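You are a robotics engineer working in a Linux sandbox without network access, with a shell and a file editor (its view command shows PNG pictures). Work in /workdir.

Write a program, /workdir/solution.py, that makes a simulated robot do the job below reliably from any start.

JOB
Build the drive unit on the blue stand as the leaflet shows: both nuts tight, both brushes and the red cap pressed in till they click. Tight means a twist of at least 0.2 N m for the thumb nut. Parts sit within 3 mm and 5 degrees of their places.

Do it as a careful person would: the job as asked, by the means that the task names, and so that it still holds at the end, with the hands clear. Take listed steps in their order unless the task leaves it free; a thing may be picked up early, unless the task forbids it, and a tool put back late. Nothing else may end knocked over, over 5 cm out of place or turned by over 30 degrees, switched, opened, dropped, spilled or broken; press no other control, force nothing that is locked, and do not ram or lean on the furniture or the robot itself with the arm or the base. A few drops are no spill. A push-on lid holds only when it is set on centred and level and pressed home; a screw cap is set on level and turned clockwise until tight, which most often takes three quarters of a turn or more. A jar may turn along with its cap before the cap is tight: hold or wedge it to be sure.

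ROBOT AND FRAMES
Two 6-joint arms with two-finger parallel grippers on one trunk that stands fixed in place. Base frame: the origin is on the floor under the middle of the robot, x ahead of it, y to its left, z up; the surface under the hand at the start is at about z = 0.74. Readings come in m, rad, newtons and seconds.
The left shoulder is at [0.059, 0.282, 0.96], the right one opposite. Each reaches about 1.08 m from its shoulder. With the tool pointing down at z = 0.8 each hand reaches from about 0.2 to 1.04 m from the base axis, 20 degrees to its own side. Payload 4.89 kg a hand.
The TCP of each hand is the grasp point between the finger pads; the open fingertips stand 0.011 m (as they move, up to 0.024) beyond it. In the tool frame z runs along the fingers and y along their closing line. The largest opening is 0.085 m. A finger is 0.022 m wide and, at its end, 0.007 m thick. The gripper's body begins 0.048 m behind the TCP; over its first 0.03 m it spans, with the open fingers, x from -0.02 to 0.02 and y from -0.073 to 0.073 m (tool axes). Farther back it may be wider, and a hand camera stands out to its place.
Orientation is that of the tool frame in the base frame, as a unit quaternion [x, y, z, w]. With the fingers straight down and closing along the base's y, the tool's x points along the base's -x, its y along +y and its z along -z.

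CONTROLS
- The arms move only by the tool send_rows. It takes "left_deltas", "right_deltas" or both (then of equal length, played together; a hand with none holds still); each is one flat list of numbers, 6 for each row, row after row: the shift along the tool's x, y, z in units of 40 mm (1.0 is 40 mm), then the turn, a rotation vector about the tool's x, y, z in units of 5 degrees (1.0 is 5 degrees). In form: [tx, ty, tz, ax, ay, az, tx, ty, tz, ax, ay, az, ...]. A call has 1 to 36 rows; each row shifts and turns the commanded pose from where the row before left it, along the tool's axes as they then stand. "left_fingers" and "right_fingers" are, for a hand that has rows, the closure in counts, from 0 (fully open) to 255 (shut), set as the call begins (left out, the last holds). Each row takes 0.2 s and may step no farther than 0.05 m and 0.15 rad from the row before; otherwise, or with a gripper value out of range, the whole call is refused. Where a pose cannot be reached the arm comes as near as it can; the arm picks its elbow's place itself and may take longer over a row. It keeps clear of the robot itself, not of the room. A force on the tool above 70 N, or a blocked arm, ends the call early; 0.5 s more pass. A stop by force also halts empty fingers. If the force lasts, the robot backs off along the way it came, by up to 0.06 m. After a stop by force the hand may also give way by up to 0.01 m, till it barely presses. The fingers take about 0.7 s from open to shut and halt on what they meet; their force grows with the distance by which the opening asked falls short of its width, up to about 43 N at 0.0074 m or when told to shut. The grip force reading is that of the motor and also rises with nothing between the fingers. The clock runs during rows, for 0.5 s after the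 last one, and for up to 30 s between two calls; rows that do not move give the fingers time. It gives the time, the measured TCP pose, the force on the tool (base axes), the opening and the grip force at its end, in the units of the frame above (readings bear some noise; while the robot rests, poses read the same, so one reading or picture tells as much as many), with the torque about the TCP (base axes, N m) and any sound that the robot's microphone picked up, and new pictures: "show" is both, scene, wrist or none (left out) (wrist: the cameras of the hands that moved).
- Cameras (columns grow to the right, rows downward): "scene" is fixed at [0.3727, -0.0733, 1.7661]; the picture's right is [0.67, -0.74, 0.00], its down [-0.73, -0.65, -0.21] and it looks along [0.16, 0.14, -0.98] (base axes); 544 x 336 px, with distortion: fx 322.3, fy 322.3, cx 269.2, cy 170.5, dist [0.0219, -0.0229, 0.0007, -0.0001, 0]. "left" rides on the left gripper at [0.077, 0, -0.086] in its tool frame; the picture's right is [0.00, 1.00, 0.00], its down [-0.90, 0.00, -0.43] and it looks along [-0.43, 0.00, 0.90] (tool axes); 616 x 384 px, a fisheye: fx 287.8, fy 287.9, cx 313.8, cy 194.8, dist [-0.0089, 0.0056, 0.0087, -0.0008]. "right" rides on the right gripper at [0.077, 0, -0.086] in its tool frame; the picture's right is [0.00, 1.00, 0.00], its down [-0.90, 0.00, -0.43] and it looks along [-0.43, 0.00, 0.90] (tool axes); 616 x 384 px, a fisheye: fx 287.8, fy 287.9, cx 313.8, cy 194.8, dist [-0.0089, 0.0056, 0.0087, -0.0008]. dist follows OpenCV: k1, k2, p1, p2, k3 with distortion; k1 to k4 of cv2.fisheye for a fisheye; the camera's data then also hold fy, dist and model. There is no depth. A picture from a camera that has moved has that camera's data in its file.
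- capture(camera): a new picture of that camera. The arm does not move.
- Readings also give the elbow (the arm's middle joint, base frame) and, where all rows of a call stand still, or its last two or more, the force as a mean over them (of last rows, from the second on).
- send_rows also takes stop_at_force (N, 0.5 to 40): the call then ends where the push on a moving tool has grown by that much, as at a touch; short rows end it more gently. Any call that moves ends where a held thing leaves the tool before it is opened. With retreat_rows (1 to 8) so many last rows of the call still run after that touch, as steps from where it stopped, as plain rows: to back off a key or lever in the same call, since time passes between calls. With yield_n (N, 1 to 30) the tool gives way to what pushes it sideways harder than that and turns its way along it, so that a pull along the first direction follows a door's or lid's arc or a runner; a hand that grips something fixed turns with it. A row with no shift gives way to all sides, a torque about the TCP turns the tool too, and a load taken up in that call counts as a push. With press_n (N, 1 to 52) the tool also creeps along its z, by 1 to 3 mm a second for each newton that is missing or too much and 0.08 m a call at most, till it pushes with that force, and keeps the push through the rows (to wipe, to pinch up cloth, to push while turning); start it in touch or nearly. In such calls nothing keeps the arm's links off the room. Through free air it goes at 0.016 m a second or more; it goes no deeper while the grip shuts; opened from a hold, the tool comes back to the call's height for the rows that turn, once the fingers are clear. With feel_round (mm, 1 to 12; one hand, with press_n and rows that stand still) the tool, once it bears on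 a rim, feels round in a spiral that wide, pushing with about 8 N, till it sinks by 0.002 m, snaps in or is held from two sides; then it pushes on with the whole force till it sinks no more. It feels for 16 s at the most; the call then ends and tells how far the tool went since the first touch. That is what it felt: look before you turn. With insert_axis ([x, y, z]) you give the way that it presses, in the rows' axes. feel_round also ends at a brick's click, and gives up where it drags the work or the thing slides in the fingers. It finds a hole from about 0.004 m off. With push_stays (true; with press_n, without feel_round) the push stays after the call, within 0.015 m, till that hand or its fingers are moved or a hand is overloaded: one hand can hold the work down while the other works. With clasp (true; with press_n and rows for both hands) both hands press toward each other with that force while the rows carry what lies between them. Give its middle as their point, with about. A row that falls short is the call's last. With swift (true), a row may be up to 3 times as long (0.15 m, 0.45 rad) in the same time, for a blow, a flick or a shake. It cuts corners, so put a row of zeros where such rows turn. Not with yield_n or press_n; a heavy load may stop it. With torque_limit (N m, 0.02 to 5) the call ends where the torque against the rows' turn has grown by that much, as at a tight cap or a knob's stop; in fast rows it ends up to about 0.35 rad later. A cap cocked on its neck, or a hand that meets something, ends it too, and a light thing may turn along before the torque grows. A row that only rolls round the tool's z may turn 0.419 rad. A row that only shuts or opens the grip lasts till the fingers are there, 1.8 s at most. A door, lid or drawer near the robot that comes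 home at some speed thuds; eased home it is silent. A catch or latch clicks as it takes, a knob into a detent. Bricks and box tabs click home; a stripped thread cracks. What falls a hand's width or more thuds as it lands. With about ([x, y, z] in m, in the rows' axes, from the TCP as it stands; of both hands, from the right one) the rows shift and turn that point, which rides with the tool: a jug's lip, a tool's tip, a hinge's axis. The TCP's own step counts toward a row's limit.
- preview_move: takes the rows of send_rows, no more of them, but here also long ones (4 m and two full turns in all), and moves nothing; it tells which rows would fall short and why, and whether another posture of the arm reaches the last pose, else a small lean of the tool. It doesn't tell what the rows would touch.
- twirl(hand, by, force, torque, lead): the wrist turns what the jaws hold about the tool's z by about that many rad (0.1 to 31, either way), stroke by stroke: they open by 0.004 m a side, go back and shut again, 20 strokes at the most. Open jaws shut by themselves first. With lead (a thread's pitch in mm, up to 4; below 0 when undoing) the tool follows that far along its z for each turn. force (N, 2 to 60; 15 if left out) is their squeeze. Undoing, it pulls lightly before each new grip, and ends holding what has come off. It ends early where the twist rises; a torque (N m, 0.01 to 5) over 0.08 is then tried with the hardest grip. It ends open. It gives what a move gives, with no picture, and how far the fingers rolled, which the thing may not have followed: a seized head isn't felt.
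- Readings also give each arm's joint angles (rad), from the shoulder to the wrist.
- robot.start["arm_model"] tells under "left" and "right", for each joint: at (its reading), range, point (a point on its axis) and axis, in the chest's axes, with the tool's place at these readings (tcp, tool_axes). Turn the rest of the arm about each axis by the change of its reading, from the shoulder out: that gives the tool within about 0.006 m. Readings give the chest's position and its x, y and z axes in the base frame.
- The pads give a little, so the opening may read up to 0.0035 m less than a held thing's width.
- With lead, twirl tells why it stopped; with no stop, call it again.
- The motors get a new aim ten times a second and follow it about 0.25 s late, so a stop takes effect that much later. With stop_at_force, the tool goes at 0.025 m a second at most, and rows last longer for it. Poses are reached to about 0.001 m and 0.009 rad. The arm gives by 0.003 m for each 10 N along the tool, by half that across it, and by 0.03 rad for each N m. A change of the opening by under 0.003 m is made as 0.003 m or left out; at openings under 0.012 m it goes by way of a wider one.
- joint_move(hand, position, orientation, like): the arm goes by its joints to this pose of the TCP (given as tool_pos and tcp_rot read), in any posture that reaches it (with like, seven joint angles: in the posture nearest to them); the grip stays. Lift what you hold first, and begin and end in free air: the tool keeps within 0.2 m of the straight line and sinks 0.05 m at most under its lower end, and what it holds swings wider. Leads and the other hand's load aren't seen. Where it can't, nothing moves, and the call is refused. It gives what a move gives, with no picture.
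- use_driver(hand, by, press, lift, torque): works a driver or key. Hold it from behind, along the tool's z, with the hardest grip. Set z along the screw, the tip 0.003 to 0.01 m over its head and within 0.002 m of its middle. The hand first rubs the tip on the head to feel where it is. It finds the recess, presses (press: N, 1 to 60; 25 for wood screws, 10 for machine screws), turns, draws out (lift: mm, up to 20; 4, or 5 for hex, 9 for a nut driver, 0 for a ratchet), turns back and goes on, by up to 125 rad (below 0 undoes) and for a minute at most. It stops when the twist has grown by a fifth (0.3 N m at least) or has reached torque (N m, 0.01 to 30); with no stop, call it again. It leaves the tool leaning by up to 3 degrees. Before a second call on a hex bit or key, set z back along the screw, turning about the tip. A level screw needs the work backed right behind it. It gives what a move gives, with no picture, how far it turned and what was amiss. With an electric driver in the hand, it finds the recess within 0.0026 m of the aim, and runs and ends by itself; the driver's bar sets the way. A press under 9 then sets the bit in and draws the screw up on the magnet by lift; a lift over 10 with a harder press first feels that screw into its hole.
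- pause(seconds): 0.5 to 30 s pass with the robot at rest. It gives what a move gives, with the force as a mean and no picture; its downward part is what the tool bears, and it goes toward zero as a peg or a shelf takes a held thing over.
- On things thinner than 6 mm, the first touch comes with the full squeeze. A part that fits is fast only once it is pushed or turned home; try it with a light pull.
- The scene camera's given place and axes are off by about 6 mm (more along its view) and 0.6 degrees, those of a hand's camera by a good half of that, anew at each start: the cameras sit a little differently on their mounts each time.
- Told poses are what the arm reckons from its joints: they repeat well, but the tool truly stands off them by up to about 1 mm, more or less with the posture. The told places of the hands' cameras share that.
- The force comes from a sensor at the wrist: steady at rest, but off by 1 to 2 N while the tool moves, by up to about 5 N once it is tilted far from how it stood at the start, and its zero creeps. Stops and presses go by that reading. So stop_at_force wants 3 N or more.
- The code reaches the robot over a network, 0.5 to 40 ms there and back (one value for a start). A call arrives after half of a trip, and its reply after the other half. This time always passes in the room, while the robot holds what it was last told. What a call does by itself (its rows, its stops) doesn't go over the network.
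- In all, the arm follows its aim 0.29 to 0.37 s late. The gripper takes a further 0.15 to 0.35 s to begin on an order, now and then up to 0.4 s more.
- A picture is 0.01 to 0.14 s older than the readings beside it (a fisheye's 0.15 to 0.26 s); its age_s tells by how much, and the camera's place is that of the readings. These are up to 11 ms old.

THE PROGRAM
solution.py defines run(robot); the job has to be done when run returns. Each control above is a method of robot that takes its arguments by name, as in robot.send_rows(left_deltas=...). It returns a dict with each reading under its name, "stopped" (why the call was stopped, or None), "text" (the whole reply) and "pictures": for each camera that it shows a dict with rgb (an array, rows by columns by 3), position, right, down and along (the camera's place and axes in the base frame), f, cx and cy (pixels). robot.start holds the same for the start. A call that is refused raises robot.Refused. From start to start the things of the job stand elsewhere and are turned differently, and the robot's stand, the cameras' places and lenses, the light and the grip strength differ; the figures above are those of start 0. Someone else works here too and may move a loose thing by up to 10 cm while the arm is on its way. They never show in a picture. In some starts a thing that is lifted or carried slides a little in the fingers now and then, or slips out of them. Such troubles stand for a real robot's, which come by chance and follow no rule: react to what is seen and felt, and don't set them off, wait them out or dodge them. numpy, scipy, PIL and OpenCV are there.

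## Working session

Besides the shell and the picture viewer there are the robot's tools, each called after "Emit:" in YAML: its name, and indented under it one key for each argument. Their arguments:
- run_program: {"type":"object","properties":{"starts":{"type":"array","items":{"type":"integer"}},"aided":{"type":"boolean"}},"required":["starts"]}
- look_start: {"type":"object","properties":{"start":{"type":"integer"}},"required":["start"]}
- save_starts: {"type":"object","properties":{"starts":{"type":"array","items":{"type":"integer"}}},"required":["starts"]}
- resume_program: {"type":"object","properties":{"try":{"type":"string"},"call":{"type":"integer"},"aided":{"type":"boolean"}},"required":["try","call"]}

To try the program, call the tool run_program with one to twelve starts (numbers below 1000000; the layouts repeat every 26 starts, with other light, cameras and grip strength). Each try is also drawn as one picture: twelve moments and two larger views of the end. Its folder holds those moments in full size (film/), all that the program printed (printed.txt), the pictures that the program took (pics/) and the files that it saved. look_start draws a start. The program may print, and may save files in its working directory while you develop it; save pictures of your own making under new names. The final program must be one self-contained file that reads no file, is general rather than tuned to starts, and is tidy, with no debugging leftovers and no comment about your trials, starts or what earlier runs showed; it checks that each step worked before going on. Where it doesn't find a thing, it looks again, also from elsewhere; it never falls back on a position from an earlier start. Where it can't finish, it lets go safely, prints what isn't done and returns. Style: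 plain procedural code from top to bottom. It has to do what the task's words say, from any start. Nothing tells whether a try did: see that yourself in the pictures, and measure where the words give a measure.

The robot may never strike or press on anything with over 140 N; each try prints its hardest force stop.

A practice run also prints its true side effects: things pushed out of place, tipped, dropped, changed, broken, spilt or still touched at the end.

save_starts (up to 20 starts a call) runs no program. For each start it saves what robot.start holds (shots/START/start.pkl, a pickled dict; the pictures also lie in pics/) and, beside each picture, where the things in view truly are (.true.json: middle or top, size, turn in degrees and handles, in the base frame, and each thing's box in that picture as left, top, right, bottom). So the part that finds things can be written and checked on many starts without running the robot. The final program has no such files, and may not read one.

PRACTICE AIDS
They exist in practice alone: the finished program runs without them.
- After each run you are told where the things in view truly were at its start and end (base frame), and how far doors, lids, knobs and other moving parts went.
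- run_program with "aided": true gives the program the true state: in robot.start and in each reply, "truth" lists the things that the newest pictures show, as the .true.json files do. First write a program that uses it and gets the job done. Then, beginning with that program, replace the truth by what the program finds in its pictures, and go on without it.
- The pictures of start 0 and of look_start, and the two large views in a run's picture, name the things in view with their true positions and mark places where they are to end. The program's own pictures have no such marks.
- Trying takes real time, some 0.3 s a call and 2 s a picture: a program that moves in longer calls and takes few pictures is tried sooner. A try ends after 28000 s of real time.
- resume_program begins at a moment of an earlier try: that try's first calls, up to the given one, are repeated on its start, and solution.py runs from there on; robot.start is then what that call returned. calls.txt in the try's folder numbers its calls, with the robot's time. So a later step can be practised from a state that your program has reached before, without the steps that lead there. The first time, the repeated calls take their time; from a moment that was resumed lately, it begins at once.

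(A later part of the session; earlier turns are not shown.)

View /workdir/view/d.png

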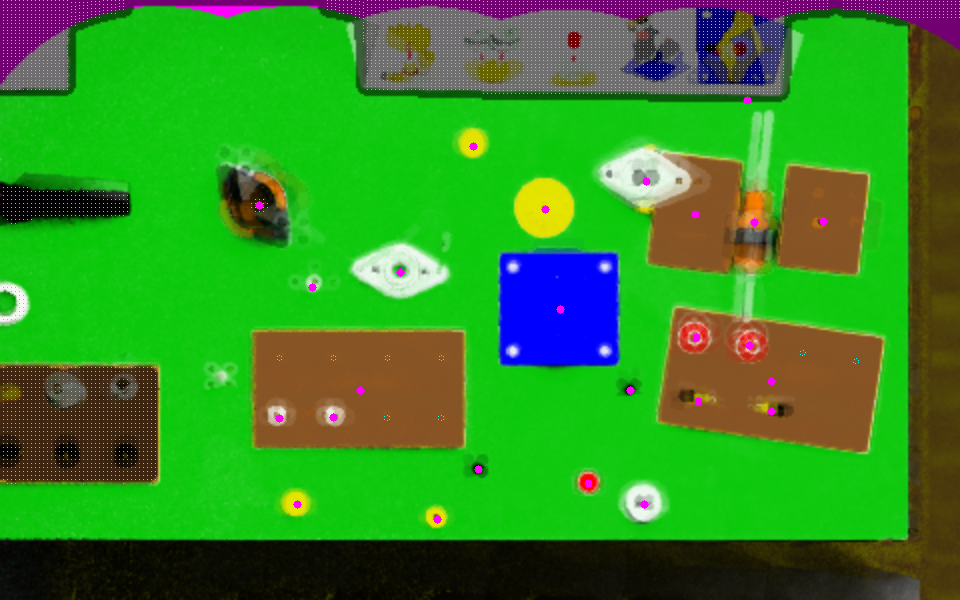

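```bash
cd /workdir && ls && wc -l src/* && cat build.sh mk.sh harness.py
```

```text
__pycache__
body.py
build.sh
cache.pkl
cam.py
cols.npy
core.py
dev.py
dims.py
exlib.py
harness.py
mk.sh
par.json
pics
runs
shots
solution.py
src
start0
t1.py
t2.py
t3.py
t4.py
t5.py
t5b.py
t6.py
t7.py
t8.py
t9.py
tools_view.py
truth.py
view
   91 src/10_basics.py
  141 src/20_shapes.py
   66 src/25_parts.py
   75 src/30_camera.py
   50 src/35_colours.py
  128 src/40_fit.py
  235 src/45_find.py
  132 src/60_arms.py
   87 src/65_clear.py
  117 src/70_survey.py
 1122 total
cat /workdir/src/[0-9]*.py > /workdir/core.py
cd /workdir; sh build.sh; cat core.py harness.py ${1:-body.py} > solution.py; python3 -m py_compile solution.py
# ---- dev harness (not part of the final program)
import pickle, json, os, time
np.set_printoptions(precision=2,suppress=True,linewidth=200)
NAME={'end shield':'shield','field stack':'field','motor armature':'armature','brush bracket':'bracket','ball bearing':'bearing','thick washer':'washer','shaft collar':'collar','cooling fan':'fan','belt pulley':'pulley','thumb nut':'nut','carbon brush':'brush'}
def kind_of(n): return NAME.get(n,'cap' if 'cap' in n else 'brush' if 'brush' in n else n)
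def pack(v):
    d=dict(v.__dict__);d['image']=np.clip(d['image']+.5,0,255).astype(np.uint8);d['colours']=None;return d
class Spy:
    def __init__(s,robot,n=0): s.r=robot;s.start=robot.start;s.Refused=robot.Refused;s.n=n;s.truth=robot.start.get('truth')
    def __getattr__(s,name):
        def f(**k):
            s.n+=1;r=getattr(s.r,name)(**k)
            if r.get('truth'): s.truth=r['truth']
            return r
        return f
class _P(pickle.Pickler):
    def persistent_id(s,o): return 'R' if o is Record else None
class _U(pickle.Unpickler):
    def persistent_load(s,i): return Record
def save_state(cell,tag):
    r=cell.robot;cell.robot=None;cell.n=r.n
    with open(f'state_{r.n}.pkl','wb') as f: _P(f).dump(cell)
    cell.robot=r;print(f'== state {r.n}: {tag}',flush=True)
def load_state(robot,path):
    cell=_U(open(path,'rb')).load()
    if robot is not None: cell.robot=Spy(robot,cell.n)
    return cell
def true_of(cell,kind,near):
    T=[t for t in cell.robot.truth or [] if kind_of(t['name'])==kind]
    if not T: return None
    t=min(T,key=lambda t:norm(np.array(t['centre'])*1000-near));return np.array(t['centre'])*1000,t['tilt'],t['yaw']
def show(cell):
    print('; '.join(f"{t.kind} {middle_of(t).round().astype(int)} t{angle_between(t.pose[:3,2],Z):.0f} s{getattr(t,'score',1):.2f}" for t in cell.things))
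```

```bash
cd /workdir && cat src/10_basics.py src/20_shapes.py src/25_parts.py src/30_camera.py
```

```text
"""Builds the drive unit on the blue stand, in the order of its leaflet.

Lengths are in millimetres and angles in degrees. A pose is a 4 x 4 matrix in the base frame.
"""
import itertools

import cv2
import numpy as np
from scipy import ndimage
from scipy.spatial import cKDTree
from scipy.spatial.transform import Rotation

cv2.setNumThreads(1)

BENCH = 740.0
X, Y, Z = np.eye(3)


class Record:
    def __init__(self, **fields):
        self.__dict__.update(fields)


# ---------------------------------------------------------------- poses

def unit(v):
    v = np.asarray(v, float)
    return v / np.maximum(np.linalg.norm(v, axis=-1, keepdims=True), 1e-9)


def norm(v):
    return np.linalg.norm(v, axis=-1)


def angle_between(a, b):
    return float(np.degrees(np.arccos(np.clip(unit(a) @ unit(b), -1, 1))))


def shift(v):
    pose = np.eye(4)
    pose[:3, 3] = v
    return pose


def turn(rotation_vector, about=(0, 0, 0)):
    pose = np.eye(4)
    pose[:3, :3] = cv2.Rodrigues(np.radians(np.asarray(rotation_vector, float)))[0]
    pose[:3, 3] = about - pose[:3, :3] @ about
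    return pose


def turn_of(pose):
    return np.degrees(cv2.Rodrigues(np.ascontiguousarray(pose[:3, :3]))[0].ravel())


def inverse(pose):
    back = np.eye(4)
    back[:3, :3] = pose[:3, :3].T
    back[:3, 3] = -pose[:3, :3].T @ pose[:3, 3]
    return back


def apply(pose, points):
    return np.asarray(points) @ pose[:3, :3].T + pose[:3, 3]


def frame(origin, z, y=None):
    """The pose at origin with the given z axis, and a y axis as near to y as can be."""
    z = unit(z)
    if y is None:
        y = Y if abs(z[1]) < 0.9 else X
    x = unit(np.cross(y, z))
    pose = shift(origin)
    pose[:3, :3] = np.column_stack([x, np.cross(z, x), z])
    return pose


def heading(degrees):
    return np.array([np.cos(np.radians(degrees)), np.sin(np.radians(degrees)), 0.0])


def between(a, b, share):
    pose = a @ turn(share * turn_of(inverse(a) @ b))
    pose[:3, 3] = a[:3, 3] + share * (b[:3, 3] - a[:3, 3])
    return pose


def thinned(count, most):
    return np.linspace(0, count - 1, min(count, most)).astype(int)


# ---------------------------------------------------------------- shapes

AIR, GREEN, WOOD, BLUE, GOLD, COPPER, RED, DARK, PALE, IRON = range(10)
VOXEL = 0.6


def circle(diameter, x=0, y=0, corners=40, start=0):
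    angles = np.radians(start + np.arange(corners) * 360 / corners)
    return np.column_stack([np.cos(angles), np.sin(angles)]) * diameter / 2 + (x, y)


def hull(*outlines):
    return cv2.convexHull(np.vstack(outlines).astype(np.float32))[:, 0].astype(float)


def box(length, width, x=0, y=0, radius=0, angle=0):
    corners = np.array([(1, 1), (-1, 1), (-1, -1), (1, -1)]) * (length / 2 - radius, width / 2 - radius) + (x, y)
    if radius:
        corners = hull(*[circle(2 * radius, *corner, corners=20) for corner in corners])
    return corners @ turn(angle * Z)[:2, :2].T


def prism(outline, low, high, colour, taper=1.0, axes=(0, 1, 2)):
    """A convex outline drawn out along the last of the axes. With the colour AIR it cuts a hole."""
    sides = np.roll(outline, -1, 0) - outline
    return Record(outline=outline, middle=outline.mean(0), sides=sides, normals=unit(sides[:, ::-1] * (1, -1)),
                  low=low, high=high, colour=colour, taper=taper, axes=axes)


def rod(diameter, low, high, colour, x=0, y=0, top=None, axes=(0, 1, 2)):
    return prism(circle(diameter, x, y), low, high, colour, (top or diameter) / diameter, axes)


def prism_scale(solid, height):
    return 1 + (solid.taper - 1) * (height - solid.low) / (solid.high - solid.low)


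def paint(solids, coordinates):
    """The colour at the given x, y and z coordinates, which broadcast against each other."""
    colours = np.zeros(np.broadcast(*coordinates).shape, np.uint8)
    for solid in solids:
        u, v, w = (coordinates[axis] for axis in solid.axes)
        planes = solid.normals / np.sum(solid.normals * (solid.outline - solid.middle), 1, keepdims=True)
        gauge = np.max(np.multiply.outer(u - solid.middle[0], planes[:, 0])
                       + np.multiply.outer(v - solid.middle[1], planes[:, 1]), -1)
        colours[gauge <= np.where((w >= solid.low) & (w <= solid.high), prism_scale(solid, w), -1)] = solid.colour
    return colours


def prism_points(solid, flat, height):
    height = np.broadcast_to(height, len(flat)).astype(float)
    flat = solid.middle + (flat - solid.middle) * prism_scale(solid, height)[:, None]
    return np.column_stack([flat, height])[:, np.argsort(solid.axes)]


def prism_normals(solid):
    slope = np.sum(solid.normals * (solid.outline - solid.middle), 1) * (1 - solid.taper) / (solid.high - solid.low)
    return unit(np.column_stack([solid.normals, slope]))[:, np.argsort(solid.axes)]


def rim_edges(solids, solid, spacing):
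    """Edge samples round both ends of a prism: place, tangent, two face normals, way out, sharpness."""
    ends = np.cumsum(norm(solid.sides))
    count = max(12, int(ends[-1] / spacing))
    along = (np.arange(count) + 0.37) * ends[-1] / count
    side = np.searchsorted(ends, along)
    flat = solid.outline[side] + solid.sides[side] * (1 - (ends[side] - along) / norm(solid.sides)[side])[:, None]
    order = np.argsort(solid.axes)
    tangent = np.column_stack([unit(solid.sides)[side], np.zeros(count)])[:, order]
    wall = prism_normals(solid)[side]
    for height, sign in ((solid.low, -1), (solid.high, 1)):
        points = prism_points(solid, flat, height)
        cap = np.tile(sign * Z[order], (count, 1))
        level = np.cross(tangent, Z[order])
        ways = np.array([np.cos(a) * level + np.sin(a) * cap for a in np.radians(np.arange(12) * 30 + 15)])
        around = paint(solids, np.moveaxis(points + 0.12 * ways, -1, 0))
        filled = np.sum(around > 0, 0)
        two_colours = around.max(0) != np.where(around > 0, around, 99).min(0)
        keep = (filled > 0) & (filled < 12) & ((filled < 6) | (filled > 8) | two_colours)
        out = unit(np.sum(ways * (around == 0)[..., None], 0))
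        flip = -1 if solid.colour == AIR else 1
        yield np.column_stack([points, tangent, flip * wall, cap, out, np.ones(count)])[keep]


def side_edges(solids, solid, spacing):
    """Edge samples along a prism's side. Those that aren't sharp count only where they form the outline."""
    count = max(1, round((solid.high - solid.low) / spacing))
    heights = solid.low + (np.arange(count) + 0.5) * (solid.high - solid.low) / count
    flat = np.tile(solid.outline, (count, 1))
    heights = np.repeat(heights, len(solid.outline))
    points = prism_points(solid, flat, heights)
    tangent = unit(prism_points(solid, flat, heights + 1) - points)
    normals = prism_normals(solid) * (-1 if solid.colour == AIR else 1)
    first, second = np.tile(normals, (count, 1)), np.tile(np.roll(normals, 1, 0), (count, 1))
    out = unit(first + second)
    keep = (paint(solids, (points + 0.2 * out).T) == AIR) & (paint(solids, (points - 0.2 * out).T) != AIR)
    return np.column_stack([points, tangent, first, second, out, np.sum(first * second, 1) < 0.8])[keep]


def make_shape(solids, spacing=2.0):
    """Voxels to tell what hides what, edge samples to fit to pictures, and coloured surface points."""
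    corners = np.vstack([prism_points(solid, solid.outline, height)
                         for solid in solids if solid.colour != AIR for height in (solid.low, solid.high)])
    low, high = corners.min(0), corners.max(0)
    origin = low - 1.5 * VOXEL
    grid = paint(solids, np.ix_(*[np.arange(a, b + 2 * VOXEL, VOXEL) for a, b in zip(origin, high)]))
    cells = np.argwhere((grid > 0) & ~ndimage.binary_erosion(grid > 0))
    cells = np.random.default_rng(0).permutation(cells)
    _, first = np.unique((cells * VOXEL // spacing) @ (1, 1e3, 1e6), return_index=True)
    cells = cells[np.sort(first)]
    edges = np.vstack([block for solid in solids
                       for block in (*rim_edges(solids, solid, spacing), side_edges(solids, solid, spacing))])
    steps = np.array(list(itertools.product(range(-2, 3), repeat=3)))
    normals = unit((np.pad(grid, 2)[tuple((cells + 2 + steps[:, None]).T)] == AIR) @ steps)
    middle = (low + high) / 2
    core = ndimage.binary_erosion(ndimage.binary_fill_holes(grid > 0, np.ones((3, 3, 1))), iterations=2)
    return Record(grid=grid, core=core, spacing=spacing, origin=origin, low=low, high=high, middle=middle, radius=norm(corners - middle).max(),
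                  corners=corners, skin=origin + cells * VOXEL, normals=normals, colours=grid[tuple(cells.T)],
                  points=edges[:, 0:3], tangents=edges[:, 3:6], faces=(edges[:, 6:9], edges[:, 9:12]),
                  outward=edges[:, 12:15], sharp=edges[:, 15] > 0)


def colour_at(shape, points):
    cells = ((points - shape.origin) / VOXEL + 0.5).astype(np.int32)
    return shape.grid.ravel()[np.ravel_multi_index(np.moveaxis(cells, -1, 0), shape.grid.shape, mode="clip")]


def hidden_by(shape, points, eye, first=1.0):
    """Which points the shape hides from the eye, all given in the shape's own frame."""
    ways = unit(eye - points)
    safe = np.where(np.abs(ways) < 1e-6, 1e-6, ways)
    a, b = (shape.low - points) / safe, (shape.high - points) / safe
    enter, leave = np.maximum(np.minimum(a, b).max(1), first), np.maximum(a, b).min(1)
    hidden = leave > enter
    if hidden.any():
        enter, leave = enter[hidden, None], leave[hidden, None]
        steps = enter + (leave - enter) * np.linspace(0, 1, int(np.clip((leave - enter).max() / 2, 6, 32))) ** 1.5
        hidden[hidden] = colour_at(shape, points[hidden, None] + ways[hidden, None] * steps[..., None]).any(1)
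    return hidden


# ---------------------------------------------------------------- the kit

ROD = 39.0
SIDEWAYS = (1, 2, 0)
BOTH = (-1, 1)


def flange(tip):
    return hull(circle(56, corners=60), circle(tip, 0, ROD), circle(tip, 0, -ROD))


def kit_solids(v):
    """Every part with its z along the motor's axis, from its lowest face up; a brush from its tip back."""
    return {
        "stand": [prism(box(116, 110), 0, 5.6, BLUE), prism(box(44, 100, radius=8), 5.6, 39.5, BLUE),
                  *[rod(13.2, 5.6, 6.3, PALE, 46.1 * a, 42.1 * b) for a in BOTH for b in BOTH],
                  *[rod(4, 39.5, 46, PALE, 0, 24.5 * a) for a in BOTH], rod(11.5, 8, 39.5, AIR)],
        "shield": [prism(flange(20), 0, 8, PALE), rod(v('er', 37), 8, v('eh', 11.5), PALE),
                   rod(v('pd', 33), 8, v('eh', 11.5), AIR), rod(15, 0, 8, AIR),
                   *[rod(5.4, 0, 8, AIR, 0, 24.5 * a) for a in BOTH],
                   *[rod(5.7, 8, 126, PALE, 0, ROD * a) for a in BOTH]],
        "field": [*[prism(box(6, 9, 24.7, angle=a + b), low, low + 8, COPPER)
                    for low in (0, 38) for a in (0, 180) for b in (-36, -18, 0, 18, 36)],
                  prism(flange(16), 8, 38, IRON), rod(42.8, 8, 38, AIR), *[rod(7, 8, 38, AIR, 0, ROD * a) for a in BOTH]],
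        "armature": [rod(8.8, 0.5, 204, PALE), rod(15, 49.5, 55.5, PALE),
                     rod(24, 55.5, 58.5, COPPER, top=33), rod(33, 58.5, 68, COPPER),
                     rod(39.3, 68, 98, IRON), rod(33, 98, 105, COPPER),
                     rod(33, 105, 108, COPPER, top=24), rod(23.6, 108, 128.5, COPPER)],
        "bracket": [*[prism(box(14, 17, 21 * a), 0, 18, DARK) for a in BOTH],
                    *[rod(14, low, low + 1, GOLD, 0, 8.3, axes=SIDEWAYS) for low in (-29, 28)],
                    rod(9, -29, 29, AIR, 0, 8.3, axes=SIDEWAYS),
                    prism(flange(20), 18, 25.2, PALE), rod(38.3, 25.2, 31.6, PALE),
                    rod(31.5, 25.2, 31.6, AIR), rod(15, 18, 25.2, AIR),
                    *[rod(7.4, 18, 25.2, AIR, 0, ROD * a) for a in BOTH]],
        "bearing": [rod(30, 0, 9, PALE), rod(24.6, 0, 9, RED), rod(16.4, 0, 9, PALE), rod(10.5, 0, 9, AIR)],
        "short sleeve": [rod(12.7, 0, 27, DARK), rod(6.4, 0, 27, AIR)],
        "long sleeve": [rod(12.9, 0, 35, PALE), rod(6.4, 0, 35, AIR)],
        "washer": [rod(18, 0, 2.4, PALE), rod(7.3, 0, 2.4, AIR)],
        "nut": [rod(15, 0, 6, GOLD), rod(25, 6, 14.6, GOLD), rod(6.2, 0, 14.6, AIR)],
        "brush": [prism(box(4.8, 4.8), 0, 7, IRON), rod(7.5, 7, 18.6, GOLD),
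                  prism(circle(14.8, corners=8, start=22.5), 18.6, 35.4, DARK)],
        "collar": [rod(17.8, 0, 14.8, GOLD), rod(10.4, 0, 14.8, AIR)],
        "fan": [rod(56, 0, 1.5, GOLD), rod(20, 1.5, 12, GOLD),
                *[prism(box(18.4, 1.5, 18.8, angle=a), 1.5, 12, GOLD) for a in range(0, 360, 30)], rod(10.2, 0, 12, AIR)],
        "pulley": [rod(40, 0, 3.5, PALE), rod(40, 3.5, 9, PALE, top=28), rod(28, 9, 14.5, PALE, top=40),
                   rod(40, 14.5, 18, PALE), rod(10.4, 0, 18, AIR)],
        "cap": [rod(17, 0, 11.1, RED), rod(17, 11.1, 14.5, RED, top=11.2), rod(10.4, 0, 10, AIR)],
        "post": [prism(box(100, 80), 0, 9, WOOD), prism(box(40, 40, radius=4), 9, 61, WOOD),
                 rod(11.5, 20, 61, AIR)],
        "cradle": [prism(box(110, 80), 0, 9, WOOD),
                   *[prism(box(8, 32, 24 * a), 9, 29, WOOD) for a in BOTH]],
        "board": [prism(box(116, 210), 0, 9, WOOD)],
    }


FIXTURES = ("board", "post", "cradle")
KIT = ["shield", "short sleeve", "short sleeve", "bearing", "field", "long sleeve", "long sleeve", "armature", "bracket",
       "washer", "washer", "bearing", "nut", "nut", "brush", "brush", "collar", "fan", "pulley", "cap"]
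SHAPES = {}


def build_shapes():
    for name, solids in kit_solids(lambda k, d: d).items():
        SHAPES[name] = make_shape(solids, 4.0 if name in FIXTURES + ("stand",) else 2.0)


# ---------------------------------------------------------------- pictures

NOMINAL_MOUNT = np.array([[0, -0.9028, -0.4301, 76.9], [1, 0, 0, 0], [0, -0.4301, 0.9028, -85.8], [0, 0, 0, 1]])


def tip_reach(opening):
    """How far the fingertips stand beyond the TCP."""
    return np.sqrt(57.15 ** 2 - (opening / 2 - 6) ** 2) - 33


def hand_boxes(opening):
    """The hand as boxes in the tool frame: lowest corners and highest corners."""
    half, tip = opening / 2, tip_reach(opening)
    finger = [(-11, half, tip - 38, 11, half + 7, tip), (-8, half, tip - 38, 8, half + 13, tip - 6),
              (-15, half, tip - 60, 15, half + 31, tip - 38), (-20, 0.5 * half, -62, 20, 50 + 0.56 * half, tip - 58)]
    mirrored = [(a, -e, c, d, -b, f) for a, b, c, d, e, f in finger]
    body = [(-20, -60 - 0.32 * half, -100, 20, 60 + 0.32 * half, -56), (-16, -30, -100, 16, 30, -48),
            (-38, -38, -200, 38, 38, -99), (-56, -17, -121, -20, 17, -82), (38, -15, -126, 100, 15, -82)]
    boxes = np.array(finger + mirrored + body, float)
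    return boxes[:, :3], boxes[:, 3:]


def project(view, points):
    local = (points - view.pose[:3, 3]) @ view.pose[:3, :3]
    aside = np.maximum(np.hypot(local[..., 0], local[..., 1]), 1e-9)
    angle = np.arctan2(aside, local[..., 2])
    square = np.minimum(angle, 1.4) ** 2
    k = view.distortion
    radius = angle * (1 + square * (k[0] + square * (k[1] + square * (k[2] + square * k[3]))))
    return local[..., :2] * (radius / aside)[..., None] * view.focal + view.centre


def sight_lines(view, pixels):
    flat = (np.asarray(pixels, float) - view.centre) / view.focal
    radius = np.maximum(norm(flat), 1e-9)
    angle, k = radius, view.distortion
    for _ in range(4):
        square = angle ** 2
        angle = radius / (1 + square * (k[0] + square * (k[1] + square * (k[2] + square * k[3]))))
    local = np.concatenate([flat * (np.sin(angle) / radius)[..., None], np.cos(angle)[..., None]], -1)
    return local @ view.pose[:3, :3].T


def free_pixels(view, opening):
    """The part of a picture that shows neither the lens's dark rim nor the hand itself."""
    free = np.zeros(view.image.shape[:2], np.uint8)
    cv2.circle(free, tuple(int(c) for c in view.centre), int(1.07 * view.focal[0]), 1, -1)
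    free[:3], free[-3:], free[:, :3], free[:, -3:] = 0, 0, 0, 0
    lows, highs = hand_boxes(opening)
    for low, high in zip(lows[:-3], highs[:-3]):
        corners = np.array(list(itertools.product(*zip(low - 0.7, high + 0.7))))
        pixels = project(view, apply(view.tool, corners))
        cv2.fillConvexPoly(free, cv2.convexHull(np.round(pixels).astype(np.int32)), 0)
    return free


def make_view(picture, hand):
    """A hand camera's picture with its pose. The camera's axes are told more finely than the tool's."""
    tool = shift(hand.pose[:3, 3])
    told = np.column_stack([picture["right"], picture["down"], picture["along"]])
    tool[:3, :3] = Rotation.from_matrix(told @ NOMINAL_MOUNT[:3, :3].T).as_matrix()
    view = Record(hand=hand.name, tool=tool, pose=tool @ hand.mount, tint=hand.tint,
                  focal=np.array([picture["f"], picture["fy"]]), centre=np.array([picture["cx"], picture["cy"]]),
                  distortion=np.array(picture["dist"], float), colours=None,
                  image=cv2.GaussianBlur(np.asarray(picture["rgb"], np.float32), (0, 0), 0.7))
    view.free = free_pixels(view, hand.opening)
    return view


def look_up(layers, pixels, layer=None):
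    columns = np.clip((pixels[..., 0] + 0.5).astype(np.int32), 0, layers.shape[-1] - 1)
    rows = np.clip((pixels[..., 1] + 0.5).astype(np.int32), 0, layers.shape[-2] - 1)
    return layers[rows, columns] if layer is None else layers[layer, rows, columns]
```

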